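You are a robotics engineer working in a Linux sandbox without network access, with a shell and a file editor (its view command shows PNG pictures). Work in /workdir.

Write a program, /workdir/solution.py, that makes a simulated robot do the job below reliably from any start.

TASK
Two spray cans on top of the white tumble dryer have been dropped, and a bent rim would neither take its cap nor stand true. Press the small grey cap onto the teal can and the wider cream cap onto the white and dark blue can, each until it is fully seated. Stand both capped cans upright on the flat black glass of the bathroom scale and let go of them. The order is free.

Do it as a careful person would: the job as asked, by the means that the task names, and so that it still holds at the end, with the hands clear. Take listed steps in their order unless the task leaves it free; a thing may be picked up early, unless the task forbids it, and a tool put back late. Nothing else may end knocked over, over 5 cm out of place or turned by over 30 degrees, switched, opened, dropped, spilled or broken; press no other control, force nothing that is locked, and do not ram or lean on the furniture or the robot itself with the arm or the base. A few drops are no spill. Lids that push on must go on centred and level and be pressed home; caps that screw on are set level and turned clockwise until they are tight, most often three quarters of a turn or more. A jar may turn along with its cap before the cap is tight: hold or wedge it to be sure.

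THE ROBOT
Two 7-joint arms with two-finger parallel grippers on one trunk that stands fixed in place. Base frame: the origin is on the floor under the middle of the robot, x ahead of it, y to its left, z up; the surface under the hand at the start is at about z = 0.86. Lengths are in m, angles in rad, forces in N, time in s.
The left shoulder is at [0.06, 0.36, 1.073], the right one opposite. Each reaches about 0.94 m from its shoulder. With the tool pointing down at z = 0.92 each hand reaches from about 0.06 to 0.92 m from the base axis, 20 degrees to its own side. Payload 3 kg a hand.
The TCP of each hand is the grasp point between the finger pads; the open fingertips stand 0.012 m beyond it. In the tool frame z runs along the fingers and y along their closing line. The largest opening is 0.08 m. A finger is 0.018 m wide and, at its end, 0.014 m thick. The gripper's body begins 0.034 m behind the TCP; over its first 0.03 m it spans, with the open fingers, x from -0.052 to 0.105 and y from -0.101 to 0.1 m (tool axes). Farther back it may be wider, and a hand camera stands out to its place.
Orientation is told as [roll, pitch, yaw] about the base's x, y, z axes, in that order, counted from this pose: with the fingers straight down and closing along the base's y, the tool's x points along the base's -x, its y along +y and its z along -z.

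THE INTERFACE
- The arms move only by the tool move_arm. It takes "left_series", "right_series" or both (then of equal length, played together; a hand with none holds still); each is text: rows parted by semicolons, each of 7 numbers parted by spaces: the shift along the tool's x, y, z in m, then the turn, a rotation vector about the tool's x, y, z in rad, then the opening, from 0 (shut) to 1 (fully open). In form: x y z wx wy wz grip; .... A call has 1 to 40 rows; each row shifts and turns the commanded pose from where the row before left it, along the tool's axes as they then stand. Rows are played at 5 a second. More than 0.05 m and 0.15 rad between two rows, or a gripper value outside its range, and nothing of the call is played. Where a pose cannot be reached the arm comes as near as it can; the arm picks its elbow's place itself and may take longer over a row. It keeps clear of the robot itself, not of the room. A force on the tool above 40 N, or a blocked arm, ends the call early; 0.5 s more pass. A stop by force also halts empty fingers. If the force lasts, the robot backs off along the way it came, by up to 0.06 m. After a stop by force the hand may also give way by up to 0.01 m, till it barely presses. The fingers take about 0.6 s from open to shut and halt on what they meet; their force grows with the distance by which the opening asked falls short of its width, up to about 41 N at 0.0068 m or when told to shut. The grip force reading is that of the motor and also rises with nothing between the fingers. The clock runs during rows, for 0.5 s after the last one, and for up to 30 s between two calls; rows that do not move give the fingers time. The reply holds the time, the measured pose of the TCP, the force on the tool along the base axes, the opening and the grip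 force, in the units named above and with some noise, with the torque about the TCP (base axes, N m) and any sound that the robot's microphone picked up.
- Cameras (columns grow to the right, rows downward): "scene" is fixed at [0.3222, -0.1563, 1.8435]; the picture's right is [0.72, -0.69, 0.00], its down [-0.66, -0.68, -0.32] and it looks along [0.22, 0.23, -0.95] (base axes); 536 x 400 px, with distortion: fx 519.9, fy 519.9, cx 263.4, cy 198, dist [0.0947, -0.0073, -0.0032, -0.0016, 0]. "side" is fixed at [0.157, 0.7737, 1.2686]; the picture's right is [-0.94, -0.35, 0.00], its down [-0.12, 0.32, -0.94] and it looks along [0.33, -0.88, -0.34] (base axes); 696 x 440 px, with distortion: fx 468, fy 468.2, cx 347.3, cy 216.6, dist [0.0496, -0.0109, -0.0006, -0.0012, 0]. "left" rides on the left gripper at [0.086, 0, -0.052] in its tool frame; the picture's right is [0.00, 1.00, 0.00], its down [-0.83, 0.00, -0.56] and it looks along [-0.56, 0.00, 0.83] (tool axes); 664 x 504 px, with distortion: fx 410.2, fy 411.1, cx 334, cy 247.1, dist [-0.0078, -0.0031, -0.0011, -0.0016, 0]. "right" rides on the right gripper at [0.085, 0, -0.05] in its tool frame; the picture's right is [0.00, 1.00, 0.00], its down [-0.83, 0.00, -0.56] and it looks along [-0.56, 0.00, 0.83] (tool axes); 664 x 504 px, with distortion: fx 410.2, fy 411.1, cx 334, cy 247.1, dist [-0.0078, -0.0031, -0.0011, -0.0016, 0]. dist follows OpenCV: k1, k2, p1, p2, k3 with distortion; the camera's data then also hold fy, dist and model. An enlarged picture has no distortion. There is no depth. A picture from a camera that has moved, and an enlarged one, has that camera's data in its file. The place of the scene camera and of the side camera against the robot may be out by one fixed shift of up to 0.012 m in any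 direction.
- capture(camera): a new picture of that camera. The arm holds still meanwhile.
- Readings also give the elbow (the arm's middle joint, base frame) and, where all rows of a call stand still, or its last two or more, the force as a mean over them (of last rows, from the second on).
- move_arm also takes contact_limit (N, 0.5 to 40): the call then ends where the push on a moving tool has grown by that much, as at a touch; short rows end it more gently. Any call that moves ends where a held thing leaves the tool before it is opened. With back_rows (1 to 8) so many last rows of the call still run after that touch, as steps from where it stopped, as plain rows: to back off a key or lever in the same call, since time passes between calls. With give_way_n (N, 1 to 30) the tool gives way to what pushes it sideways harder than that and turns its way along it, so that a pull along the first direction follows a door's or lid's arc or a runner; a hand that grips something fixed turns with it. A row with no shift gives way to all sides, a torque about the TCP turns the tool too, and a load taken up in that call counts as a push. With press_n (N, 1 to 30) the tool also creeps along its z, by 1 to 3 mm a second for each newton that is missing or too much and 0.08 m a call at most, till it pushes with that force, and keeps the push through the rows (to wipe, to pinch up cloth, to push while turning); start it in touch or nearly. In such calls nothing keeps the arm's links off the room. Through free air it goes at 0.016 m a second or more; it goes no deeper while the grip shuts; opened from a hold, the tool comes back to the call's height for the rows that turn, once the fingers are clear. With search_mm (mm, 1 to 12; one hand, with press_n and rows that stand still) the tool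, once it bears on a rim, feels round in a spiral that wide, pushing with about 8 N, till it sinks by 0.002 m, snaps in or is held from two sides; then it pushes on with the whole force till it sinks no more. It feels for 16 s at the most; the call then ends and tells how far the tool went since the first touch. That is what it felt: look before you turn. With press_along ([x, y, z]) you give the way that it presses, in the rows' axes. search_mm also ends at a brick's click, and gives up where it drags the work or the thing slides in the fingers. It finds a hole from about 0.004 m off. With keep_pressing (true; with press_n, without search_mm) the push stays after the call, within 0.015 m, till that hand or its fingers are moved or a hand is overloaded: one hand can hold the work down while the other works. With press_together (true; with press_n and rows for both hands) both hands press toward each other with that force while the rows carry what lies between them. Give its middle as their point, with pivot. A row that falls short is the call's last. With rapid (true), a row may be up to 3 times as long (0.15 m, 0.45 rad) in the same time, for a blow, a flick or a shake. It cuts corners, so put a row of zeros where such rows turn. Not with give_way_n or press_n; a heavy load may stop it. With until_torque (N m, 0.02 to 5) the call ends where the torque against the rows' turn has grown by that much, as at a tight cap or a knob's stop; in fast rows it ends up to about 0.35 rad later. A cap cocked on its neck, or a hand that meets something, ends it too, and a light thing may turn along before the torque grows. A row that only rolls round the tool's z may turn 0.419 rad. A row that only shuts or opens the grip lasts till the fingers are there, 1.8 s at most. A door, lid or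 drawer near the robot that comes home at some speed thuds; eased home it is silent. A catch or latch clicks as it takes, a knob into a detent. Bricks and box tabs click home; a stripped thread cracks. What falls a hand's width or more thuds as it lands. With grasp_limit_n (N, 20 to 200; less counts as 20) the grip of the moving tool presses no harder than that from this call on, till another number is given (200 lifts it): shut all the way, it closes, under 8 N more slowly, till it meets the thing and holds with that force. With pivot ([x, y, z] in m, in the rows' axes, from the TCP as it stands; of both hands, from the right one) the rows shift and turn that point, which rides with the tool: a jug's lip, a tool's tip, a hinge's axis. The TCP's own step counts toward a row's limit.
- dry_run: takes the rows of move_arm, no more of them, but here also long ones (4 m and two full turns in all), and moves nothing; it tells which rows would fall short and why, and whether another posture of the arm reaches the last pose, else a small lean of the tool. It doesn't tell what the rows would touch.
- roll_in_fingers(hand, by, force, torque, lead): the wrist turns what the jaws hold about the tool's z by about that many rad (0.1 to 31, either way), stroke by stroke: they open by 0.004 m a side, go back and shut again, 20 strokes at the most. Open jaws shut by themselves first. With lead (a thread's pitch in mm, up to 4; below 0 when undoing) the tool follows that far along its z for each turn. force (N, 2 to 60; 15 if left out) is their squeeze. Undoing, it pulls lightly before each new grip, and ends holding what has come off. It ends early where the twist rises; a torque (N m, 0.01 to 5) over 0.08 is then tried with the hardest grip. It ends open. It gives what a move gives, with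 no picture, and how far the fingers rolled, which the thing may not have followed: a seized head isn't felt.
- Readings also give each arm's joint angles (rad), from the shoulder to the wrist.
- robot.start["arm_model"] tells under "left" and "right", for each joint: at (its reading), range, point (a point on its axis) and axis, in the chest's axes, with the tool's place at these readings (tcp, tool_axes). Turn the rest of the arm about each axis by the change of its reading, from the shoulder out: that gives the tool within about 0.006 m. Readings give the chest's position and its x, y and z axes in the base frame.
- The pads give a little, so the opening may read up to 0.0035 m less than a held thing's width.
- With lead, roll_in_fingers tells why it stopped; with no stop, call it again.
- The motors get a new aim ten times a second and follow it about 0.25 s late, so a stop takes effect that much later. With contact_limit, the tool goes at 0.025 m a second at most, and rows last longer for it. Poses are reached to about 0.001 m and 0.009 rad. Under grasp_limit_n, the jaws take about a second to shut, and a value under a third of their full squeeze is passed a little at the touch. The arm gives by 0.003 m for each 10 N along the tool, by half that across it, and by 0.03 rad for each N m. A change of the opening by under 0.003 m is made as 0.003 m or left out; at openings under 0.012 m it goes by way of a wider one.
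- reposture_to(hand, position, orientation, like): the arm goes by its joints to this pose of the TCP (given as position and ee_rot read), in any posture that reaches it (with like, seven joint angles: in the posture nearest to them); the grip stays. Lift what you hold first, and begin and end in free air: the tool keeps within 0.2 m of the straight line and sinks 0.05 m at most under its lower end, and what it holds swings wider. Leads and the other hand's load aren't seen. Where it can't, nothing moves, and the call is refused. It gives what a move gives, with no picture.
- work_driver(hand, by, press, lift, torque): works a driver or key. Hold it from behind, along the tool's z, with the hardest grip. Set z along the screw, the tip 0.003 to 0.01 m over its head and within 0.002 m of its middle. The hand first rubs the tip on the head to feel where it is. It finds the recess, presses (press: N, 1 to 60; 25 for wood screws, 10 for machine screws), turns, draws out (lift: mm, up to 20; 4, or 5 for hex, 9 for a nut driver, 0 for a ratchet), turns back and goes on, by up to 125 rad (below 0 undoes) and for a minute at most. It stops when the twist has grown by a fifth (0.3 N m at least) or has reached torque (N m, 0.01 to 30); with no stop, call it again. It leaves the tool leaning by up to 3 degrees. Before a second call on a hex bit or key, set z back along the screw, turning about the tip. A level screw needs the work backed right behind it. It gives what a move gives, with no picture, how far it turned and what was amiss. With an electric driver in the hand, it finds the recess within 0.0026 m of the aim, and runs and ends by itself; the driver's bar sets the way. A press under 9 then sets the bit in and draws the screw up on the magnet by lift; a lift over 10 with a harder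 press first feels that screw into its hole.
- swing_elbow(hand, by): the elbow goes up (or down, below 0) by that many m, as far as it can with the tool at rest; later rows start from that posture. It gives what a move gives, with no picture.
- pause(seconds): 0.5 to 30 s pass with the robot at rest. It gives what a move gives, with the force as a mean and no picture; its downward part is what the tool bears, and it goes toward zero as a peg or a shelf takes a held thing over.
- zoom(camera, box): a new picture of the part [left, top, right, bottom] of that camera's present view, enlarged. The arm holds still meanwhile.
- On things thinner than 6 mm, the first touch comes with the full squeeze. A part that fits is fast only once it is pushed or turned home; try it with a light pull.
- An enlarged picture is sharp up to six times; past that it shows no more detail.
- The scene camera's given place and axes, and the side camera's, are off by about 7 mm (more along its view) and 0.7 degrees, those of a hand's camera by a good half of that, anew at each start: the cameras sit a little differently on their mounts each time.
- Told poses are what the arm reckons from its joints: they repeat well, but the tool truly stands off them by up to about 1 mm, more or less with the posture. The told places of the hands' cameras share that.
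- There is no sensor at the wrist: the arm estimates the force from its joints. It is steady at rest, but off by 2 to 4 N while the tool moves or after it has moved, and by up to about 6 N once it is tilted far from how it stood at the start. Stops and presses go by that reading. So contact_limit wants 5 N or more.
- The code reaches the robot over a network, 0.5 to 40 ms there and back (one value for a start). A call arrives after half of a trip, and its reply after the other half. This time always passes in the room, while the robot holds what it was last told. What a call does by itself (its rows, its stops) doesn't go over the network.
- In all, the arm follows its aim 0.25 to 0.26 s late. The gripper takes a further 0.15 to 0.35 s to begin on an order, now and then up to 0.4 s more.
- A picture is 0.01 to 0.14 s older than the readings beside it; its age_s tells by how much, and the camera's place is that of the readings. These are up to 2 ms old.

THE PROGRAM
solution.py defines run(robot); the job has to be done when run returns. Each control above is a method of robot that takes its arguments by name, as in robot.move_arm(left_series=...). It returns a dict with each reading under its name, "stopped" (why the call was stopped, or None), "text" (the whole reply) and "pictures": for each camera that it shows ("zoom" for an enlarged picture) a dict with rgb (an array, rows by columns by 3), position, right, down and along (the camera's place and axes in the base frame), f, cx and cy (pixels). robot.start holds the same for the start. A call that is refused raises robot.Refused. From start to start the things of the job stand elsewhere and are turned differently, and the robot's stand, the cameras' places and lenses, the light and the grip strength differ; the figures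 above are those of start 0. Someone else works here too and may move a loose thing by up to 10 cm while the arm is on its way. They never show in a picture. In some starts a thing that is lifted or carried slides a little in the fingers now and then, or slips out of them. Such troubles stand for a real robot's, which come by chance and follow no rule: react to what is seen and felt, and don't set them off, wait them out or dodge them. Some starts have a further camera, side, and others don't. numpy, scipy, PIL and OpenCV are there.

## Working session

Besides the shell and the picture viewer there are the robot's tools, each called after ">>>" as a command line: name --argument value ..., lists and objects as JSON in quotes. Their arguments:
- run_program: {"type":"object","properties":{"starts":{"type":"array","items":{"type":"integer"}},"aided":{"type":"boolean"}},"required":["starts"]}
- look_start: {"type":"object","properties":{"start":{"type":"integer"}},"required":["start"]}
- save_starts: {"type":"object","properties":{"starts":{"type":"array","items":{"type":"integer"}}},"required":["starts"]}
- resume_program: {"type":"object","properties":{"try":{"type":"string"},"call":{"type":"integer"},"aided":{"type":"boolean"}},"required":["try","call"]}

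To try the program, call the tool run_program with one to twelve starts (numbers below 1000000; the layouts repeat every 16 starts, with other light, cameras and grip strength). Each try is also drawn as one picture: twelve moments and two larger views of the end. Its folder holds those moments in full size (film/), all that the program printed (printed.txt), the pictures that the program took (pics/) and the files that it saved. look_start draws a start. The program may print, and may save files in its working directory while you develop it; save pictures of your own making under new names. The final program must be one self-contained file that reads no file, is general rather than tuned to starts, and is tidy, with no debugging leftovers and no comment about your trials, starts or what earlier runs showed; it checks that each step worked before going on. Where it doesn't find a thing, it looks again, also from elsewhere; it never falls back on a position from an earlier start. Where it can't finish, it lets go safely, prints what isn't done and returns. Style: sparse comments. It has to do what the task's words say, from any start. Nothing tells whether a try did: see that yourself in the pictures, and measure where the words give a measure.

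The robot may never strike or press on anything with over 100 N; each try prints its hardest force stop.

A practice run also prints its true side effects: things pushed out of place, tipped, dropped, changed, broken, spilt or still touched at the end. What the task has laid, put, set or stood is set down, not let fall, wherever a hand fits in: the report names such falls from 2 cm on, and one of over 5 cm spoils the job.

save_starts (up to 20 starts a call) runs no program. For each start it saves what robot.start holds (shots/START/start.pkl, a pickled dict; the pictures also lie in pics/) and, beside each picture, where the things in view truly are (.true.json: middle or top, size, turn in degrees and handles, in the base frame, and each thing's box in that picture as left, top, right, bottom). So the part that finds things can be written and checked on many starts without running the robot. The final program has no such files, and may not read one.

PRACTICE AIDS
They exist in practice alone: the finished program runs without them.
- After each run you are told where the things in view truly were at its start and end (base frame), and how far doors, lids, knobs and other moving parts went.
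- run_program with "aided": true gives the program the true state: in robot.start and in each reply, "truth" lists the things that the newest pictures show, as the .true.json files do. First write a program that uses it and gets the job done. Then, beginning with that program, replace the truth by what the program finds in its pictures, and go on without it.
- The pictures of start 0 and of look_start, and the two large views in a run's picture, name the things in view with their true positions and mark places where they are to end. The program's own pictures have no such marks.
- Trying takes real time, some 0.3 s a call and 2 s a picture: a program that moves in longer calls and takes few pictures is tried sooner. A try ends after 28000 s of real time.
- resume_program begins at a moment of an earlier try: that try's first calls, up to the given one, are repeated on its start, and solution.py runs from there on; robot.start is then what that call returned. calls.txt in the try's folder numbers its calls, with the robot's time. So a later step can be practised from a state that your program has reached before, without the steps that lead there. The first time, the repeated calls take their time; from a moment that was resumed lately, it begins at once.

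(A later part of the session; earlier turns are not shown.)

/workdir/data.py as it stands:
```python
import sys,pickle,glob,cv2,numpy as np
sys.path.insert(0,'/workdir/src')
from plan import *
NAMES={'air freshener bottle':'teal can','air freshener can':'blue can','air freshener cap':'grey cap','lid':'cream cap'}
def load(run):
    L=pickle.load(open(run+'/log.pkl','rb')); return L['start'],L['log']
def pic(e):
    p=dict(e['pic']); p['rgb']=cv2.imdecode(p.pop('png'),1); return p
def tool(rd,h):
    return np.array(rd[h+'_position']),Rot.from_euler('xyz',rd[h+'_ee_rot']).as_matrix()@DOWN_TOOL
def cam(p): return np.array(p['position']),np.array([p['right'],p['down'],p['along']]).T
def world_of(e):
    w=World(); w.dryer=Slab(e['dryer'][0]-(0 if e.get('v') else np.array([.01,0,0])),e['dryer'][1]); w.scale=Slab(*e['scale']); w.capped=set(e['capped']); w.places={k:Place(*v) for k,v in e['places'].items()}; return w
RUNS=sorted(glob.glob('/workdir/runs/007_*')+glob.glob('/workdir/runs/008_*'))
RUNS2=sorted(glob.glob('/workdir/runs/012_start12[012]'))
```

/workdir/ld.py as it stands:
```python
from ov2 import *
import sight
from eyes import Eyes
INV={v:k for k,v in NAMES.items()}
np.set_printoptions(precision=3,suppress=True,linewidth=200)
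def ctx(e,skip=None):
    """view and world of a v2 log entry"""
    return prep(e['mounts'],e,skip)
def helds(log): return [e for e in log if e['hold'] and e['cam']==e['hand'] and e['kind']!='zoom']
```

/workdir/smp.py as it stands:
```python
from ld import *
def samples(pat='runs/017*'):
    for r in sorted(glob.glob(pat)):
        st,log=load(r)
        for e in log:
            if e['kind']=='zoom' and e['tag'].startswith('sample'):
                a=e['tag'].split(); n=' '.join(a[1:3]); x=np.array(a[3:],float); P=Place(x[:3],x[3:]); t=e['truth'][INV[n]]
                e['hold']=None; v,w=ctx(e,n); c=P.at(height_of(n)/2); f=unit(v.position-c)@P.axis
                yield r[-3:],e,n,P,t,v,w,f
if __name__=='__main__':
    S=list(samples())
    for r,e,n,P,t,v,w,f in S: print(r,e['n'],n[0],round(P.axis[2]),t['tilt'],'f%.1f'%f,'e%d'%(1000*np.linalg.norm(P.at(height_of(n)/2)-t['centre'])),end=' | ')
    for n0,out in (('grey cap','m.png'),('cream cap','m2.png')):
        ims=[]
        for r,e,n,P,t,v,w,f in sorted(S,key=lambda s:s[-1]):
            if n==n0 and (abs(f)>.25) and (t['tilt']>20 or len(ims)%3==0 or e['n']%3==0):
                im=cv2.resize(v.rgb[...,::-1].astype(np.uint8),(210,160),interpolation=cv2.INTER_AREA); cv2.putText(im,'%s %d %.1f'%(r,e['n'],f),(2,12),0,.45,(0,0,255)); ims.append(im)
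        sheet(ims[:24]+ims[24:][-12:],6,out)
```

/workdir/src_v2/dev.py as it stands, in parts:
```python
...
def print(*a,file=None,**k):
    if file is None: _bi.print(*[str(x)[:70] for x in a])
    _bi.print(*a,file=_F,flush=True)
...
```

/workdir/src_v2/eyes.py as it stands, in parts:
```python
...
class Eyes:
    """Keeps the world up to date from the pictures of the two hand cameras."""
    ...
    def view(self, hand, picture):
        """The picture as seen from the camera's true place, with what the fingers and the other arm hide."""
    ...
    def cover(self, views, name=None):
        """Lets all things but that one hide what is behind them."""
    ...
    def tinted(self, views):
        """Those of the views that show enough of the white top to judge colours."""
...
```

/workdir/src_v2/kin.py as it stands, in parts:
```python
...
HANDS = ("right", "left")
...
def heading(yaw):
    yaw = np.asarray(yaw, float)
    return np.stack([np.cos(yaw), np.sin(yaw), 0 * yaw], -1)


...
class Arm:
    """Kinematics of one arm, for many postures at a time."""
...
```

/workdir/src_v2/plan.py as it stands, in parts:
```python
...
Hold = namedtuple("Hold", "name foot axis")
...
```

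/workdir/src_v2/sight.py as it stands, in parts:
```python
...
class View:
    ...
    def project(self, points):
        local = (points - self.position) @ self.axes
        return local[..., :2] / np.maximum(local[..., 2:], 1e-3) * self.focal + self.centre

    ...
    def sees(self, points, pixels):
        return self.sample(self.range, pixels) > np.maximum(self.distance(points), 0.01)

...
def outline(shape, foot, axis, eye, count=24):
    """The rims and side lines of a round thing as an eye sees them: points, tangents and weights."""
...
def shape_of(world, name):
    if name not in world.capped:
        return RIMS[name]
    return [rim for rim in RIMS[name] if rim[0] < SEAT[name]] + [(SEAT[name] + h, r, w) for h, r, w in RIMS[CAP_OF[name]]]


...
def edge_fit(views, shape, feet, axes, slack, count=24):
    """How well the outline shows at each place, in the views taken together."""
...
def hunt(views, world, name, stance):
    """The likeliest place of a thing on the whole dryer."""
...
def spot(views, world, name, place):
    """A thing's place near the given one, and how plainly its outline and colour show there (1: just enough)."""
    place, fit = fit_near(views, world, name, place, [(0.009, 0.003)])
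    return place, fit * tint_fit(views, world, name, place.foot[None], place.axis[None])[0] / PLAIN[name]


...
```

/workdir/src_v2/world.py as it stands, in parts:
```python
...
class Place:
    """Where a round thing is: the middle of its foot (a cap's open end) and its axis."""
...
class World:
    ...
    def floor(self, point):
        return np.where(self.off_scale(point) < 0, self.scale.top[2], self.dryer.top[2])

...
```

```bash
cd /workdir; python rep.py 018; grep -v "^    HELD" runs/018_start310/trace.txt | cut -c1-260 | head -120
```

```text
018_start304 ccap:r-35 *snap21 bcan:r-35 gcap:r0 *snap22 tcan:l0 | err 1.1 cpu 26 s
018_start305 gcap:l-15 *snap13 tcan:l0 slid[-1.1, -4.1, 17.2] [the teal can slid in the fingers] tcan:l0 ccap:l15 *snap21 bcan:r0 slid[4.2, -14.8, 19.7] [the blue can slid in the fingers] bcan:l0 | err 1.3 cpu 34 s
018_start306 gcap:r0 *snap20 tcan:l0 ccap:r15 *snap21 bcan:r15 | err 1.2 cpu 25 s
018_start307 gcap:r0 *snap14 tcan:l0 ccap:l-35 *snap21 bcan:r-25 | err 1.5 cpu 25 s
018_start308 gcap:r0 slid[0.5, 0.0, 4.2] *snap21 tcan:l0 ccap:r15 *snap21 bcan:r15 | err 1.0 cpu 25 s
018_start309 gcap:r0 *snap13 tcan:l15 ccap:l-45 *snap21 bcan:r-25 | err 1.3 cpu 24 s
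018_start310 ccap:r-35 [the grey cap has moved] >>ccap:r-35 [the grey cap has moved] >>ccap:r-35 [the teal can has moved] miss['grey cap'] >>ccap:r-35 *thud [stopped in row 25 (right hand): the held thing left the tool; the comm] ccap:r45 [the grey cap has moved] >>ccap:r45 slid[-3.5, 0.0, 1.8] retry slid[-3.2, 0.0, 0.3] retry slid[-5.0, 0.0, -1.6] retry retry retry slid[-6.9, 0.0, -7.1] retry [stopped in row 6 (right hand): the force on the tool passed its limit ] >>ccap:r45 slid[-4.5, 0.0, -0.1] ccap:r-35 retry retry slid[4.3, 0.0, -5.5] retry [fell short] >>ccap:r-35 slid[-0.3, 0.0, -4.2] retry [fell short] >>ccap:r-35 slid[-4.7, 0.0, -2.5] ccap:r-55 slid[4.2, 0.0, -2.3] retry [fell short] >>ccap:r-55 slid[7.4, 0.0, -6.0] retry slid[5.8, 0.0, -0.3] retry [fell short] >>ccap:r-55 ccap:l-45 slid[5.3, 0.0, -1.1] retry slid[1.7, 0.0, -3.8] retry [fell short] >>ccap:l-45 retry slid[7.3, 0.0, -2.3] retry [fell short] miss['grey cap'] miss['grey cap'] >>ccap:l-45 gcap:l15 *snap19 tcan:l0 ccap:r-55 *thud [stopped in row 30 (right hand): the held thing left the tool; the comm] ccap:r-90 [the blue can is not where it was] >>ccap:r-90 [the blue can is not where it was] >>ccap:r-90 ccap:l70 [the blue can is not where it was] >>ccap:l70 *snap12 bcan:r-35 | err 4.3 cpu 89 s
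018_start311 ccap:l0 *snap21 bcan:l15 gcap:l0 [the blue can has moved] gcap:r0 *snap22 tcan:l0 | err 1.4 cpu 27 s
1 begin/move r 3.5 [0.3293, -0.4006, 1.3001] [0.0, -0.35, 0.85] F [0.6, 1.0, 0.7] g 0.08 0.0 
2 begin/move l 7.0 [0.3296, 0.5601, 1.2998] [-0.0, -0.35, -0.85] F [0.2, -2.0, -0.4] g 0.08 0.1 
3 _run_module_as_main/_run_code/recover/wait r 8.5 [0.3294, -0.4006, 1.3001] [0.0, -0.35, 0.85] F [-0.1, 0.5, 0.2] g 0.08 0.1 
    SURVEY ('missing', [], [0.666, 0.24, 0.874], ['teal can [0.565, -0.14, 0.95] e[1.2, -1.2, 9.5] t0', 'blue can [0.844, -0.099, 0.948] e[0.3, -2.6, 0.5] t0', 'cream cap [0.766, 0.007, 0.876]', 'grey cap [0.469, -0.122, 0.87] e[-0.7, -2.0, 0.5] t0'])
    NEXT_STEP ('cream cap', 'right', -35, [0.766, 0.007, 0.886, 2.579, -0.611], [0.844, -0.099, 1.05, 2.682, -0.611], np.float64(4.7))
6 take/travel/move r 23.4 [0.7668, 0.0057, 1.0851] [0.0, 0.61, 2.58] F [-1.3, 0.3, 0.3] g 0.08 0.0 
    CHECK None
9 take/travel/move r 25.9 [0.7426, 0.0208, 0.9453] [-0.0, 0.61, 2.58] F [-1.2, 1.2, 1.3] g 0.08 0.1 
    CHECK cream cap [0.767, 0.01, 0.876] e[0.3, 0.3, 0.0] t0
12 take/move r 27.9 [0.7673, 0.01, 0.9216] [0.0, 0.61, 2.58] F [-1.0, 0.1, 1.9] g 0.08 0.0 
13 take/feel r 30.5 [0.7673, 0.0104, 0.886] [0.0, 0.61, 2.58] F [0.1, 1.8, 1.3] g 0.08 0.1 
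14 _run_code/take/fingers r 32.1 [0.7673, 0.0106, 0.8863] [0.0, 0.61, 2.58] F [-0.3, 0.1, 3.8] g 0.0515 27.1 
15 take/rise/move r 33.9 [0.7671, 0.0101, 0.9049] [0.0, 0.61, 2.58] F [-1.3, 0.1, -2.5] g 0.0515 27.7 
16 cap/approach/travel/move r 36.9 [0.7894, -0.0711, 1.1032] [0.0, 0.61, 2.68] F [-2.0, 0.9, 1.2] g 0.0515 27.5 
Setback: the grey cap has moved
19 _run_module_as_main/_run_code/recover/wait r 39.5 [0.7894, -0.0711, 1.1029] [0.0, 0.61, 2.68] F [-1.8, 0.8, -0.6] g 0.0515 28.3 
20 recover/park/move r 45.8 [0.3297, -0.3985, 1.3003] [0.0, -0.35, 0.84] F [0.0, 3.1, 0.1] g 0.0515 27.2 
    SURVEY ('missing', [], [0.666, 0.24, 0.874], ['teal can [0.565, -0.14, 0.95] e[1.2, -1.2, 9.5] t0', 'blue can [0.844, -0.098, 0.948] e[0.3, -2.4, 0.5] t0', 'grey cap [0.471, -0.119, 0.87][-0.0, -0.0, -1.0] e[1.5, 1.0, 0.5] t0'])
    ONWARD ('cream cap', 'right', -35, [0.766, 0.007, 0.886, 2.579, -0.611], [0.844, -0.098, 1.05, 3.462, -0.611], np.float64(0.7))
25 cap/approach/travel/move r 54.5 [0.7857, -0.1181, 1.1029] [-0.0, 0.61, -2.83] F [-1.0, 1.6, 1.2] g 0.0515 28.0 
Setback: the grey cap has moved
28 _run_module_as_main/_run_code/recover/wait r 57.1 [0.7855, -0.1179, 1.1029] [-0.0, 0.61, -2.83] F [-1.1, 2.0, 1.0] g 0.0515 28.3 
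29 recover/park/move r 64.8 [0.3297, -0.3996, 1.3011] [0.0, -0.34, 0.85] F [-0.3, 2.3, -0.6] g 0.0515 27.9 
    SURVEY ('missing', [], [0.666, 0.24, 0.874], ['teal can [0.562, -0.14, 0.95] e[-1.8, -1.2, 9.5] t0', 'blue can [0.841, -0.098, 0.948] e[-2.7, -2.2, 0.5] t0', 'grey cap [0.47, -0.12, 0.87][-0.0, -0.0, -1.0] e[-0.2, 0.2, 0.5] t0'])
    ONWARD ('cream cap', 'right', -35, [0.766, 0.007, 0.886, 2.579, -0.611], [0.439, 0.079, 0.886, 0.619, -0.611], np.float64(1.1))
35 shift/move r 75.4 [0.4382, 0.0792, 0.9054] [-0.0, 0.61, 0.62] F [-0.9, -1.8, 0.1] g 0.0515 27.5 
Setback: the teal can has moved
39 _run_module_as_main/_run_code/recover/wait r 78.4 [0.4384, 0.079, 0.9051] [-0.0, 0.61, 0.62] F [-1.0, -1.9, -0.1] g 0.0515 27.9 
40 _run_code/recover r 80.1 [0.4384, 0.0786, 0.9546] [0.0, 0.61, 0.62] F [-2.0, -1.3, -1.2] g 0.0515 27.8 
41 recover/park/move r 86.2 [0.3308, -0.4, 1.3004] [0.0, -0.35, 0.85] F [-1.2, 1.9, 0.1] g 0.0515 28.3 
    SURVEY ('missing', ['grey cap'], [0.666, 0.24, 0.874], ['teal can [0.565, -0.14, 0.95] e[1.2, -1.2, 9.5] t0', 'blue can [0.844, -0.098, 0.948] e[0.3, -2.2, 0.5] t0'])
44 recover/look_over/move r 91.0 [0.4205, -0.0998, 1.2798] [0.0, 0.1, 0.3] F [-0.7, -0.9, 0.0] g 0.0515 27.7 
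    SURVEY ('missing', [], [0.666, 0.24, 0.874], ['grey cap [0.47, -0.12, 0.87] e[0.1, 0.5, 0.5] t0'])
49 recover/look_over/move r 95.6 [0.3308, -0.4, 1.3002] [0.0, -0.35, 0.85] F [-0.7, 2.8, 0.4] g 0.0515 27.5 
    ONWARD ('cream cap', 'right', -35, [0.766, 0.007, 0.886, 2.579, -0.611], [0.439, 0.079, 0.886, 1.139, -0.611], np.float64(1.2))
51 shift/move r 101.7 [0.4337, 0.0612, 0.9722] [0.0, 0.58, 1.13] F [-2.5, -1.0, 0.4] g 0.0 21.2 ['heard: thud', 'stopped in row 25 (right hand): the held thing left the tool; the commanded pose is now th']
Setback: stopped in row 25 (right hand): the held thing left the tool; the commanded pose is now the measured one
52 _run_module_as_main/_run_code/recover/wait r 103.3 [0.4338, 0.0609, 0.9719] [0.0, 0.58, 1.13] F [-1.2, -0.1, 0.2] g 0.0 22.1 
53 _run_code/recover r 105.0 [0.4338, 0.0609, 1.0222] [0.0, 0.58, 1.13] F [-1.3, -0.1, -1.2] g 0.0 22.1 
54 recover/park/move r 109.2 [0.3298, -0.3996, 1.3001] [0.0, -0.35, 0.85] F [-1.2, 2.2, -0.3] g 0.0797 0.0 
    SURVEY ('missing', [], [0.666, 0.24, 0.874], ['teal can [0.565, -0.14, 0.95] e[1.2, -1.2, 9.5] t0', 'blue can [0.844, -0.098, 0.948] e[0.3, -2.2, 0.5] t0', 'cream cap [0.455, 0.148, 0.878][-1.0, 0.0, -0.0] e[1.2, -4.8, -0.5] t90', 'grey cap [0.47, -0.123, 
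    NEXT_STEP ('cream cap', 'right', 45, [0.442, 0.149, 0.878, 3.095, -0.785], [0.844, -0.098, 1.053, 0.342, 0.785], np.float64(5.4))
59 take/travel/move r 119.0 [0.4437, 0.1488, 1.0846] [0.0, 0.79, 3.1] F [-1.1, 1.7, 0.3] g 0.0797 0.0 
    CHECK None
62 take/travel/move r 121.5 [0.4135, 0.15, 0.9381] [0.0, 0.79, 3.1] F [-1.6, 2.5, 2.2] g 0.0797 0.0 
    CHECK cream cap [0.452, 0.153, 0.878][-1.0, 0.1, 0.0] e[-1.6, 0.4, -0.5] t90
65 take/move r 124.4 [0.4403, 0.1536, 0.9139] [0.0, 0.78, 3.09] F [-1.0, 2.4, 1.0] g 0.0797 0.0 
66 take/feel r 127.0 [0.4398, 0.1537, 0.8784] [0.0, 0.78, 3.08] F [-0.1, 0.8, 0.1] g 0.0797 0.0 
67 _run_code/take/fingers r 128.6 [0.4398, 0.1537, 0.8783] [0.0, 0.78, 3.08] F [-0.2, 0.8, 0.3] g 0.0515 27.4 
68 take/rise/move r 130.3 [0.4401, 0.1537, 0.8973] [0.0, 0.78, 3.08] F [0.3, 1.7, -1.8] g 0.0515 27.8 
69 cap/approach/travel/move r 139.0 [0.7772, -0.0842, 1.1025] [-0.0, -0.65, 0.6] F [-1.8, 2.5, -0.5] g 0.0515 27.7 
70 cap/approach/travel/move r 140.6 [0.8107, -0.1088, 1.1072] [-0.0, -0.78, 0.35] F [-0.3, 2.3, 1.0] g 0.0515 27.7 
Setback: the grey cap has moved
73 _run_module_as_main/_run_code/recover/wait r 142.8 [0.811, -0.1087, 1.1069] [-0.0, -0.78, 0.35] F [-0.2, 2.6, 1.0] g 0.0515 27.0 
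74 recover/park/move r 149.0 [0.3298, -0.4001, 1.2994] [0.0, -0.35, 0.85] F [-0.3, 2.0, 0.7] g 0.0515 28.0 
    SURVEY ('missing', [], [0.666, 0.24, 0.874], ['teal can [0.565, -0.14, 0.95] e[1.2, -1.2, 9.5] t0', 'blue can [0.845, -0.101, 0.948] e[0.5, -5.2, 0.5] t0', 'grey cap [0.47, -0.121, 0.87][-0.0, -0.0, -1.0] e[-0.2, -0.6, 0.5] t0'])
    ONWARD ('cream cap', 'right', 45, [0.442, 0.149, 0.878, 3.095, -0.785], [0.844, -0.098, 1.053, -0.438, 0.785], np.float64(0.9))
79 cap/approach/travel/move r 156.7 [0.8142, -0.0848, 1.1063] [-0.0, -0.78, -0.44] F [-0.2, 1.7, 0.6] g 0.0515 27.1 
    CHECK blue can [0.844, -0.096, 0.948] e[-0.1, 0.4, 0.5] t0
82 cap/approach/move r 158.8 [0.8444, -0.0954, 1.0949] [0.0, -0.69, -0.44] F [-2.1, 0.7, -0.6] g 0.0515 27.5 
83 cap/approach/move r 160.5 [0.8437, -0.0965, 1.0857] [0.01, -0.71, -0.44] F [0.1, -0.1, 21.5] g 0.0515 27.5 
84 cap/lower/feel r 161.6 [0.8442, -0.0969, 1.084] [0.01, -0.69, -0.44] F [-1.3, 2.7, 1.1] g 0.0515 27.8 ['stopped in row 1 (right hand): the force on the tool changed by as much as was asked; the ']
86 cap/lower/move r 163.8 [0.8445, -0.0962, 1.0837] [0.0, -0.7, -0.44] F [-4.3, -1.0, 24.2] g 0.0515 28.1 
87 cap/lower/feel r 164.9 [0.8452, -0.0958, 1.0834] [0.0, -0.69, -0.44] F [-1.7, 1.6, 2.0] g 0.0515 27.9 ['stopped in row 1 (right hand): the force on the tool changed by as much as was asked; the ']
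89 cap/lower/move r 167.1 [0.8444, -0.0954, 1.0809] [0.0, -0.62, -0.44] F [-1.7, -3.0, 25.8] g 0.0515 28.6 
90 cap/lower/feel r 168.2 [0.8442, -0.0952, 1.0798] [-0.01, -0.61, -0.43] F [-0.7, 1.7, 1.6] g 0.0515 27.6 ['stopped in row 1 (right hand): the force on the tool changed by as much as was asked; the ']
92 cap/lower/move r 170.5 [0.8441, -0.0957, 1.079] [0.01, -0.52, -0.44] F [0.6, -2.2, 26.7] g 0.0515 27.2 
93 cap/lower/feel r 171.5 [0.8446, -0.0962, 1.0782] [0.0, -0.51, -0.44] F [-1.4, 1.5, 2.4] g 0.0515 27.7 ['stopped in row 1 (right hand): the force on the tool changed by as much as was asked; the ']
95 cap/lower/move r 173.8 [0.8432, -0.0959, 1.0777] [0.01, -0.44, -0.44] F [2.9, 1.2, 25.9] g 0.0515 28.2 
96 cap/lower/feel r 174.8 [0.8431, -0.0955, 1.077] [0.0, -0.44, -0.44] F [-0.6, 1.4, 3.4] g 0.0515 27.6 ['stopped in row 1 (right hand): the force on the tool changed by as much as was asked; the ']
98 cap/lower/move r 177.0 [0.8415, -0.0963, 1.0693] [0.0, -0.35, -0.44] F [-3.5, 1.4, 19.4] g 0.0515 27.9 
99 cap/lower/feel r 178.0 [0.8417, -0.0967, 1.069] [-0.0, -0.35, -0.44] F [1.0, 2.2, 2.4] g 0.0515 27.5 ['stopped in row 1 (right hand): the force on the tool changed by as much as was asked; the ']
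101 cap/lower/move r 180.1 [0.8391, -0.097, 1.0669] [0.01, -0.27, -0.44] F [-2.9, 1.3, 4.6] g 0.0518 28.0 ['right hand out of reach, approached as far as the arm can: row 5 (row 5: the arm is stretc', 'stopped in row 6 (right hand): the force on the tool passe
Setback: stopped in row 6 (right hand): the force on the tool passed its limit at 40 N (the readings are from after the stop); the commanded pose is now the measured one
102 _run_module_as_main/_run_code/recover/wait r 181.6 [0.8392, -0.097, 1.0669] [0.01, -0.26, -0.44] F [-2.1, 1.4, 4.0] g 0.0515 27.5 
103 _run_code/recover r 182.6 [0.8382, -0.0982, 1.0696] [0.0, -0.27, -0.44] F [-0.1, 1.3, -1.3] g 0.0515 28.0 ['right hand out of reach, approached as far as the arm can: row 2 (row 2: the arm is stretc']
104 recover/park/move r 189.3 [0.33, -0.3999, 1.3001] [0.0, -0.35, 0.84] F [0.8, 2.3, 1.0] g 0.0515 28.0 
    SURVEY ('missing', [], [0.666, 0.24, 0.874], ['teal can [0.565, -0.14, 0.95] e[1.2, -1.2, 9.5] t0', 'blue can [0.844, -0.099, 0.948] e[-0.1, -2.6, 0.5] t0', 'grey cap [0.469, -0.122, 0.87] e[-0.7, -2.0, 0.5] t0'])
    ONWARD ('cream cap', 'right', 45, [0.442, 0.149, 0.878, 3.095, -0.785], [0.439, 0.309, 0.889, 0.036, 0.785], np.float64(5.2))
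108 shift/move r 198.9 [0.4355, 0.3091, 0.8876] [0.0, -0.14, 0.04] F [-1.7, 1.0, 1.2] g 0.0515 27.7 
    CHECK None
112 shift/set_down/feel r 202.6 [0.4354, 0.3092, 0.8741] [0.0, -0.14, 0.04] F [-0.3, 0.3, 2.3] g 0.0515 27.6 ['stopped in row 13 (right hand): the force on the tool changed by as much as was asked; the']
113 shift/set_down/let_go/fingers r 203.9 [0.4354, 0.3092, 0.8741] [0.0, -0.14, 0.03] F [-1.3, 0.1, 1.1] g 0.08 0.0 
114 shift/set_down/let_go/rise/move r 205.7 [0.4355, 0.3087, 0.9292] [0.0, -0.14, 0.03] F [0.1, 1.4, -1.4] g 0.08 0.1 
    CHECK cream cap [0.443, 0.308, 0.876] e[4.2, -0.6, 0.0] t180
    NEXT_STEP ('cream cap', 'right', -35, [0.443, 0.308, 0.886, 2.63, -0.611], [0.844, -0.099, 1.05, 2.682, -0.611], np.float64(5.3))
117 take/travel/move r 215.9 [0.4191, 0.3214, 0.9574] [0.0, 0.61, 2.63] F [-0.5, 0.1, 1.0] g 0.08 0.0 
118 take/travel/move r 216.6 [0.4187, 0.3218, 0.9456] [0.0, 0.61, 2.63] F [-0.3, 1.2, 0.5] g 0.08 0.0 
    CHECK cream cap [0.44, 0.31, 0.876] e[1.4, 1.0, 0.0] t180
121 take/move r 218.5 [0.4406, 0.3101, 0.9208] [0.0, 0.61, 2.63] F [-0.8, 2.3, 2.4] g 0.08 0.1 
122 take/feel r 221.0 [0.4406, 0.31, 0.8861] [0.0, 0.61, 2.63] F [-0.8, 2.0, 2.1] g 0.08 0.1 
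123 _run_code/take/fingers r 222.7 [0.4405, 0.3107, 0.8868] [0.0, 0.61, 2.63] F [-0.8, 0.7, 4.6] g 0.0524 28.0 
124 take/rise/move r 224.4 [0.4401, 0.3102, 0.9042] [0.0, 0.61, 2.63] F [-1.8, 0.8, -1.4] g 0.0524 27.6 
125 cap/approach/travel/move r 230.3 [0.7878, -0.0722, 1.1039] [0.0, 0.61, 2.68] F [-1.8, 2.6, 0.0] g 0.0524 28.1 
    CHECK blue can [0.844, -0.096, 0.948] e[0.3, 0.4, 0.5] t0
128 cap/approach/move r 232.8 [0.8449, -0.0971, 1.0909] [0.0, 0.61, 2.69] F [-1.1, 2.2, -0.7] g 0.0524 27.7 
129 cap/approach/move r 234.6 [0.8445, -0.0965, 1.0817] [-0.01, 0.62, 2.68] F [-0.6, 0.3, 22.3] g 0.0524 28.0 
130 cap/lower/feel r 235.6 [0.8446, -0.0966, 1.0796] [0.0, 0.61, 2.68] F [-2.4, 0.6, -0.4] g 0.0524 27.6 ['stopped in row 1 (right hand): the force on the tool changed by as much as was asked; the ']
132 cap/lower/move r 237.7 [0.8436, -0.0965, 1.0787] [-0.01, 0.62, 2.67] F [1.4, 0.2, 18.4] g 0.0524 27.9 
133 cap/lower/feel r 238.7 [0.8434, -0.0964, 1.0784] [-0.0, 0.62, 2.68] F [-1.3, 1.1, 2.3] g 0.0524 27.8 ['stopped in row 1 (right hand): the force on the tool changed by as much as was asked; the ']
135 cap/lower/move r 240.8 [0.8433, -0.0965, 1.0784] [-0.0, 0.62, 2.68] F [-0.7, 1.1, 23.2] g 0.0524 27.9 
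136 cap/lower/feel r 241.8 [0.8436, -0.0963, 1.0764] [0.0, 0.61, 2.68] F [-1.9, 1.2, -0.5] g 0.0521 27.4 ['stopped in row 1 (right hand): the force on the tool changed by as much as was asked; the ']
138 cap/lower/move r 244.1 [0.8426, -0.0958, 1.0751] [-0.01, 0.63, 2.68] F [-3.0, 2.2, 25.4] g 0.0521 27.0 
Setback: fell short
139 _run_module_as_main/_run_code/recover/wait r 245.6 [0.8428, -0.0958, 1.0751] [-0.01, 0.63, 2.68] F [-2.6, 2.2, 25.5] g 0.0521 26.8 
140 _run_code/recover r 247.3 [0.8447, -0.0966, 1.1058] [0.01, 0.63, 2.69] F [-0.1, 1.2, -1.7] g 0.0521 26.7 
141 recover/park/move r 253.8 [0.332, -0.3984, 1.2862] [0.0, -0.34, 0.84] F [-0.7, 3.1, 0.0] g 0.0518 25.7 
    SURVEY ('missing', [], [0.666, 0.24, 0.874], ['teal can [0.565, -0.14, 0.95] e[1.2, -1.2, 9.5] t0', 'blue can [0.844, -0.099, 0.948] e[0.3, -3.6, 0.5] t0', 'grey cap [0.469, -0.122, 0.87] e[-0.7, -2.0, 0.5] t0'])
    ONWARD ('cream cap', 'right', -35, [0.443, 0.308, 0.886, 2.63, -0.611], [0.844, -0.098, 1.05, 3.462, -0.611], np.float64(1.3))
144 cap/approach/travel/move r 262.1 [0.7853, -0.1164, 1.105] [0.0, 0.62, -2.82] F [0.5, 1.6, 0.0] g 0.0518 26.1 
    CHECK blue can [0.844, -0.095, 0.948] e[0.3, -0.4, 0.5] t0
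147 cap/approach/move r 264.7 [0.844, -0.0958, 1.0822] [0.0, 0.68, -2.82] F [-0.7, 0.0, 1.2] g 0.0518 26.0 
148 cap/approach/move r 266.5 [0.843, -0.0957, 1.0759] [0.0, 0.7, -2.82] F [-2.0, 1.3, 24.8] g 0.0518 25.8 
149 cap/lower/feel r 267.5 [0.8435, -0.0954, 1.0732] [0.0, 0.7, -2.82] F [-1.1, 2.1, 0.8] g 0.0518 26.4 ['stopped in row 1 (right hand): the force on the tool passed its limit at 40 N (the reading']
151 cap/lower/move r 269.8 [0.8403, -0.0962, 1.0728] [0.0, 0.83, -2.82] F [-4.8, 0.3, 28.4] g 0.0524 28.1 
Setback: fell short
152 _run_module_as_main/_run_code/recover/wait r 271.3 [0.84, -0.0965, 1.072] [0.0, 0.83, -2.82] F [-4.6, 1.2, 27.3] g 0.0518 26.1 
153 _run_code/recover r 273.0 [0.8432, -0.0971, 1.1014] [0.0, 0.81, -2.82] F [0.4, 3.4, -2.0] g 0.0515 25.4 
154 recover/park/move r 281.1 [0.3296, -0.4008, 1.2975] [0.0, -0.35, 0.85] F [0.9, 1.0, -0.1] g 0.0515 25.3 
    SURVEY ('missing', [], [0.666, 0.24, 0.874], ['teal can [0.565, -0.14, 0.95] e[1.2, -1.2, 9.5] t0', 'blue can [0.844, -0.098, 0.948] e[0.3, -3.4, 0.5] t0', 'grey cap [0.469, -0.122, 0.87] e[-0.7, -2.0, 0.5] t0'])
```

```bash
cd /workdir; cat ov2.py | head -60; OMP_NUM_THREADS=1 python smp.py >/dev/null; ls runs | head -60 | tr '\n' ' '
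```

```text
from ov import *
PROF={'teal can':[(0,.0267,1),(.0247,.0267,1),(.151,.0267,0),(.166,.0226,1),(.172,.0179,1),(.172,.0162,0),(.1792,.0162,1),(.1792,.003,0),(.183,.003,0),(.183,.0069,0),(.1972,.0069,1)],
'blue can':[(0,.0272,1),(.16,.0272,1),(.164,.0272,0),(.1756,.0204,0),(.181,.016,0),(.1825,.016,1),(.1825,.013,1),(.1825,.008,0),(.1927,.008,1)],
'grey cap':[(0,.0188,1),(.0408,.0188,1)],'cream cap':[(0,.0278,1),(.0497,.0278,0),(.0518,.0267,1)]}
def crop(v,pts,w,size=420):
    px=v.project(pts[w>0]); c=(px.min(0)+px.max(0))/2; k=size/(np.ptp(px,axis=0).max()*1.25)
    M=np.array([[k,0,size/2-k*c[0]],[0,k,size/2-k*c[1]]]); im=cv2.warpAffine(v.rgb[...,::-1].astype(np.uint8),M,(size,size),flags=cv2.INTER_CUBIC)
    for x,y in px@M[:,:2].T+M[:,2]: cv2.circle(im,(int(round(x*16)),int(round(y*16))),14,(0,0,255),-1,cv2.LINE_AA,4)
    return im
def sheet(ims,cols,out='m.png'):
    while len(ims)%cols: ims.append(0*ims[0])
    cv2.imwrite(out,np.vstack([np.hstack(ims[i:i+cols]) for i in range(0,len(ims),cols)]))
if __name__=='__main__':
  ims=[]
  for n in ('cream cap','blue can'):
    for r in RUNS[::4]:
        st,log=load(r); M=mounts(st,log)
        e=[e for e in log if e['cam'] in HANDS and e['tag']=='close '+n and n in e['places'] and n not in e['capped']][0]
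        v,w=prep(M,e,n); f=e['places'][n][0]; pts,t,w=outline(PROF[n],f,UP,v.position,36)
        if n in CAP_OF: w=w*(pts[:,2]>f[2]+.13)
        b,s=search(lambda g,sl:agreement([v],pts+np.c_[g,0*g[:,0]][:,None],t,sl,w),[0,0],[(.003,.0006)]*2,[(.0006,.00015)]*2)
        pts=pts+np.r_[b,0]; ims.append(crop(v,pts,w*v.sees(pts,v.project(pts)))); print(n,b.round(4),round(s,2))
  sheet(ims,4)
002_start0 003_start0 004_start0 004_start16 004_start32 005_start16 005_start32 006_start12 006_start3 007_start100 007_start101 007_start102 007_start103 007_start96 007_start97 007_start98 007_start99 008_start104 008_start105 008_start106 008_start107 008_start108 008_start109 008_start110 008_start111 009_start106 010_start104 012_start120 012_start121 012_start122 012_start123 013_start128 013_start129 013_start131 013_start133 013_start135 013_start140 014_start0 015_start103 015_start104 015_start106 015_start123 015_start129 015_start140 015_start16 017_start201 017_start204 017_start207 017_start210 018_start304 018_start305 018_start306 018_start307 018_start308 018_start309 018_start310 018_start311 
```

View /workdir/m.png

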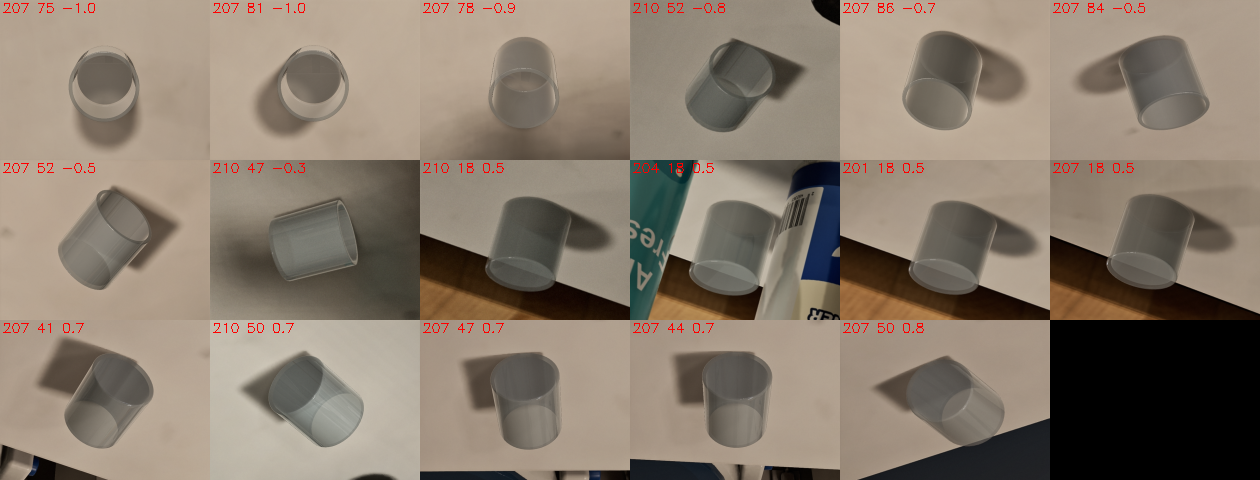

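View /workdir/m2.png

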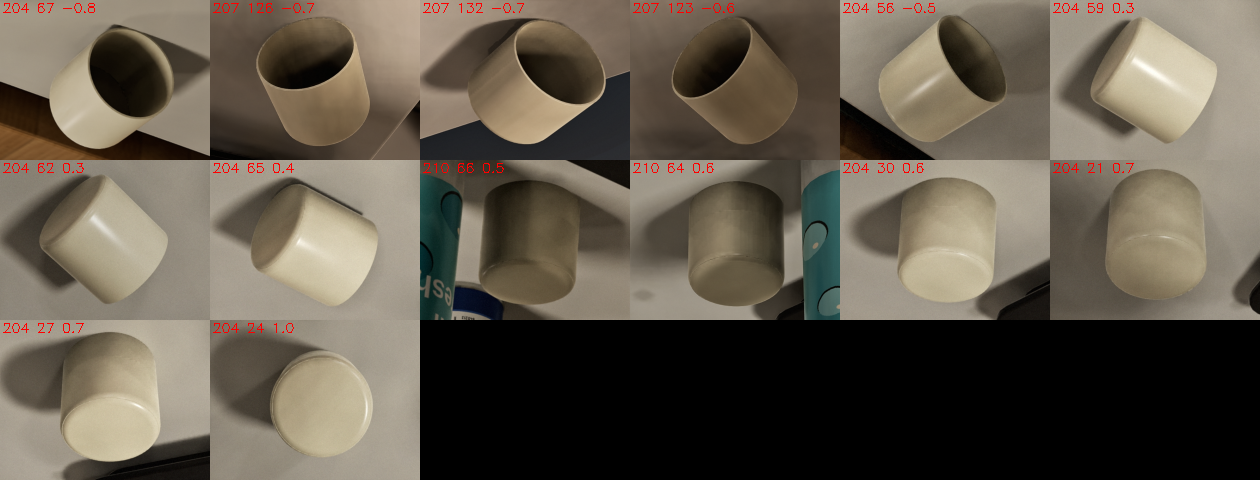

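```bash
cd /workdir; cat ov.py; cat ev8.py | head -30
```

```text
from data import *
from sight import *
def mounts(st,log):
    M={}
    for h in HANDS:
        e=[e for e in log if e['cam']==h][0]; M[h]=find_mount(pic(e),*tool(e['reading'],h))
    return M
def mview(M,e):
    v=View(pic(e)); h=e['cam']
    if h in HANDS:
        p,R=v.tool=tool(e['reading'],h); v.position,v.axes=p+R@M[h][0],R@M[h][1]
        v.open=v.range=v.behind(finger_solids(p,R,e['reading'][h+'_finger_gap']))
    return v
def draw(v,pts,w,im=None,col=(0,0,255),k=1):
    if im is None: im=cv2.resize(v.rgb[...,::-1].astype(np.uint8),None,fx=k,fy=k,interpolation=cv2.INTER_CUBIC)
    for (x,y),a in zip((v.project(pts)+.5)*k-.5,np.broadcast_to(w,len(pts))):
        if a>0 and abs(x)+abs(y)<1e4: cv2.circle(im,(int(round(x*16)),int(round(y*16))),16,col,-1,cv2.LINE_AA,4)
    return im
PROF={'teal can':[(0,.027,1),(.024,.027,1),(.15,.027,0),(.165,.0228,1),(.172,.0185,1),(.172,.0165,0),(.18,.0165,1),(.18,.007,0),(.199,.007,1)],
'blue can':[(0,.0285,1),(.157,.0285,1),(.161,.0285,0),(.182,.0165,0),(.184,.0165,1),(.184,.008,0),(.195,.008,1)],
'grey cap':[(0,.019,1),(.041,.019,1)],'cream cap':[(0,.0285,1),(.05,.0285,0),(.052,.0265,1)]}
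def prep(M,e,skip=None):
    h=e['cam']; v=mview(M,e); w=world_of(e); p,R=v.tool
    sol=[s for n,pl in w.places.items() if n!=skip for s in solids_of(w,n,pl)]
    if e['hold'] and e['hand']==h and e['hold'][0]!=skip: sol+=solids_of(w,e['hold'][0],held_place(Hold(*e['hold']),p,R))
    v.range=v.behind(sol); return v,w
def calibrated(st,log):
    M=mounts(st,log); u=World(); E=[[e for e in log if e['cam']==h][0] for h in HANDS]; V=[mview(M,e) for e in E]
    u.scale,q=find_scale(V)
    for v in V: v.range=v.behind([np.array([u.scale.point(x,y) for x in(-.16,.16) for y in(-.16,.16)])])
    u.dryer,q2=find_slab(V,DRYER_HALF,.85,False,[(.24,.02),(.3,.02),(.3,.06)])
    for v in V: v.range=v.open
    for h,e,v,T in zip(HANDS,E,V,square_up(V,[v.tool[0] for v in V],u)):
        p=pic(e); p['right'],p['down'],p['along']=(T@v.axes).T; p['position']=v.tool[0]+T@(v.position-v.tool[0]); M[h]=find_mount(p,*v.tool)
    return M,u
import os
def cached(r):
    st,log=load(r); f=r+'/cal.pkl'
    if not os.path.exists(f): pickle.dump(calibrated(st,log),open(f,'wb'))
    return (st,log,*pickle.load(open(f,'rb')))
def top_points(u):
    g=grid((.27,.012),(.28,.012),(0,1))@u.dryer.axes.T+u.dryer.top; return g[u.off_scale(g)>.02]
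from ld import *
import time
for r in sorted(glob.glob('runs/%s*'%sys.argv[1])):
    st,log=load(r); o=[]
    for e in helds(log):
        n=e['hold'][0]
        if (n in CAP_OF)!=(sys.argv[2]=='can') or not e['truth']: continue
        t=e['truth'][INV[n]]; p,R=tool(e['reading'],e['hand']); v,w=ctx(e,n); t0=time.time()
        h,q=fit_held(v,w,Hold(*e['hold']),p,R,e['reading'][e['hand']+'_finger_gap']); P=held_place(h,p,R)
        er=1000*(P.at(.09 if n=='teal can' else height_of(n)/2)-t['centre'])@R
        o.append('%s%.2f e%d,%d,%d t%d/%d|'%(n[0],q,*er.round(),round(np.degrees(np.arccos(P.axis[2]))),t['tilt']))
    print(r[-3:],*o,'%.1fs'%(time.time()-t0))
```

```bash
cd /workdir; cat data.py; cat > rp.py <<'E'
from ld import *
from body import Body
from kin import Arm
_arms={}
class FB(Body):
    def __init__(s,e): s.reading=e['reading']; s.hand=e['hand']; s.hold=Hold(*e['hold']) if e['hold'] else None
class FR:
    def __init__(s,E): s.E={e['cam']:e for e in E}
    def capture(s,camera): return dict(pictures={camera:pic(s.E[camera])})
def eyes_for(st,E):
    e=E[0]; w=world_of(e); arms={h:Arm(st,h) for h in HANDS}
    y=Eyes(FR(E),FB(e),arms,w); y.mounts=e['mounts']; y.doubted=set(e.get('doubted',())); return y
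def pairs(log,what):
    for a,b in zip(log,log[1:]):
        if b['n']==a['n']+1 and a['kind']!='zoom' and b['kind']!='zoom' and a['cam']!=b['cam'] and a['tag']==b['tag'] and a['tag'].endswith(what) and a['mounts'] and a['dryer'] is not None: yield a,b
E
cat > ev10.py <<'E'
from rp import *
rng=np.random.default_rng(0); out=[]
for r in sorted(sum([glob.glob('runs/%s*'%a) for a in sys.argv[2:]],[])):
    st,log=load(r)
    for a,b in list(pairs(log,'check'))[:16]:
        y=eyes_for(st,[a,b]); w=y.world; V=[y.view(e['cam'],pic(e)) for e in (a,b)]; T=y.tinted(V)
        if not T: out.append((r[5:],a['n'],None)); continue
        for n,known in list(w.places.items()):
            y.cover(T,n); P,plain=spot(T,w,n,known)
            vis=[]
            for v in T:
                pts,_,wt=outline(shape_of(w,n),known.foot,known.axis,v.position); vis.append((v.sees(pts,v.project(pts))*wt).sum()/wt.sum())
            fit=edge_fit(T,shape_of(w,n),P.foot[None],P.axis[None],.0018)[0]
            # elsewhere: empty places nearby
            fake=[]
            for k in range(2):
                Q=Place(known.foot+rng.uniform(.04,.1)*heading(rng.uniform(0,6.3)),known.axis); Q.foot[2]+=w.floor(Q.foot)-w.floor(known.foot)
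                fake.append(spot(T,w,n,Q)[1])
            ph=None
            if plain<1.5:
                G=[spot(T,w,n,hunt(T,w,n,s)) for s in (1,0)]
                ph=[(round(float(g[1]),1),round(float(np.linalg.norm((g[0].foot-known.foot)[:2])),2)) for g in G]
            out.append((r[5:],a['n'],n,len(T),round(max(vis),2),round(float(plain),1),round(float(fit),2),round(float(max(fake)),1),ph))
pickle.dump(out,open(sys.argv[1],'wb'))
E
export OMP_NUM_THREADS=1; time (python ev10.py o1.pkl 018 & python ev10.py o2.pkl 014 015; wait)
python - <<'E'
import pickle,numpy as np
O=pickle.load(open('o1.pkl','rb'))+pickle.load(open('o2.pkl','rb'))
print('untinted',sum(o[2] is None for o in O)); O=[o for o in O if o[2]]
for n in ('teal can','blue can','cream cap','grey cap'):
    S=[o for o in O if o[2]==n]
    for lo,hi in ((0,.3),(.3,.6),(.6,.85),(.85,1.1)):
        s=[o for o in S if lo<=o[4]<hi]
        if s: print(n,lo,len(s),'plain',np.percentile([o[5] for o in s],[0,5,25,50]).round(1),'fit',np.percentile([o[6] for o in s],[0,5,50]).round(2),'fake',np.percentile([o[7] for o in s],[50,95,100]).round(1))
    print('  phantoms',[(o[0][-3:],o[1],o[4],o[5],g) for o in S if o[8] for g in o[8] if g[0]>.8 and g[1]>.03])
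E
```

```text
import sys,pickle,glob,cv2,numpy as np
sys.path.insert(0,'/workdir/src')
from plan import *
NAMES={'air freshener bottle':'teal can','air freshener can':'blue can','air freshener cap':'grey cap','lid':'cream cap'}
def load(run):
    L=pickle.load(open(run+'/log.pkl','rb')); return L['start'],L['log']
def pic(e):
    p=dict(e['pic']); p['rgb']=cv2.imdecode(p.pop('png'),1); return p
def tool(rd,h):
    return np.array(rd[h+'_position']),Rot.from_euler('xyz',rd[h+'_ee_rot']).as_matrix()@DOWN_TOOL
def cam(p): return np.array(p['position']),np.array([p['right'],p['down'],p['along']]).T
def world_of(e):
    w=World(); w.dryer=Slab(e['dryer'][0]-(0 if e.get('v') else np.array([.01,0,0])),e['dryer'][1]); w.scale=Slab(*e['scale']); w.capped=set(e['capped']); w.places={k:Place(*v) for k,v in e['places'].items()}; return w
RUNS=sorted(glob.glob('/workdir/runs/007_*')+glob.glob('/workdir/runs/008_*'))
RUNS2=sorted(glob.glob('/workdir/runs/012_start12[012]'))
untinted 0
teal can 0 3 plain [0.  0.  0.2 0.3] fit [0.   0.01 0.05] fake [0.  0.3 0.3]
teal can 0.3 22 plain [0.  1.4 2.3 3. ] fit [0.13 0.14 0.21] fake [0.  1.7 2.2]
teal can 0.6 4 plain [3.8 3.8 4.  4.2] fit [0.24 0.24 0.26] fake [0.6 1.4 1.5]
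teal can 0.85 193 plain [2.  4.  4.5 5. ] fit [0.2  0.25 0.32] fake [0.  1.3 2.1]
  phantoms [('309', 58, np.float64(0.15), 1.3, (1.2, 0.08)), ('310', 37, np.float64(0.03), 0.3, (1.0, 0.1))]
blue can 0 11 plain [0.  1.  2.2 4.3] fit [0.05 0.08 0.21] fake [0.  0.2 0.3]
blue can 0.3 6 plain [0.1 1.  3.7 4.2] fit [0.14 0.18 0.31] fake [0.  1.7 1.7]
blue can 0.6 15 plain [0.3 2.9 4.5 5.2] fit [0.03 0.16 0.25] fake [0.  1.  2.1]
blue can 0.85 189 plain [0.3 2.8 5.7 6.5] fit [0.06 0.24 0.34] fake [0.  0.5 1.1]
  phantoms [('103', 51, np.float64(1.0), 0.3, (10.0, 0.04)), ('103', 51, np.float64(1.0), 0.3, (1.2, 0.34)), ('103', 81, np.float64(0.67), 0.3, (1.4, 0.35))]
cream cap 0 2 plain [0. 0. 0. 0.] fit [0. 0. 0.] fake [0. 0. 0.]
cream cap 0.3 1 plain [3.7 3.7 3.7 3.7] fit [0.26 0.26 0.26] fake [0.4 0.4 0.4]
cream cap 0.6 11 plain [1.9 2.  2.8 3.6] fit [0.2  0.22 0.3 ] fake [0.  0.5 0.6]
cream cap 0.85 77 plain [0.3 3.2 4.1 5.1] fit [0.26 0.32 0.4 ] fake [0.  0.5 0.8]
  phantoms []
grey cap 0 3 plain [0. 0. 0. 0.] fit [0. 0. 0.] fake [0. 0. 0.]
grey cap 0.3 5 plain [0. 0. 0. 0.] fit [0.1  0.1  0.11] fake [0.1 0.1 0.1]
grey cap 0.6 6 plain [1.8 1.8 2.  2.1] fit [0.23 0.23 0.26] fake [0.1 0.4 0.5]
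grey cap 0.85 96 plain [0.3 0.8 2.  2.6] fit [0.2  0.24 0.33] fake [0.  0.3 0.6]
  phantoms []
real	0m45.616s
user	1m25.458s
sys	0m1.362s
```

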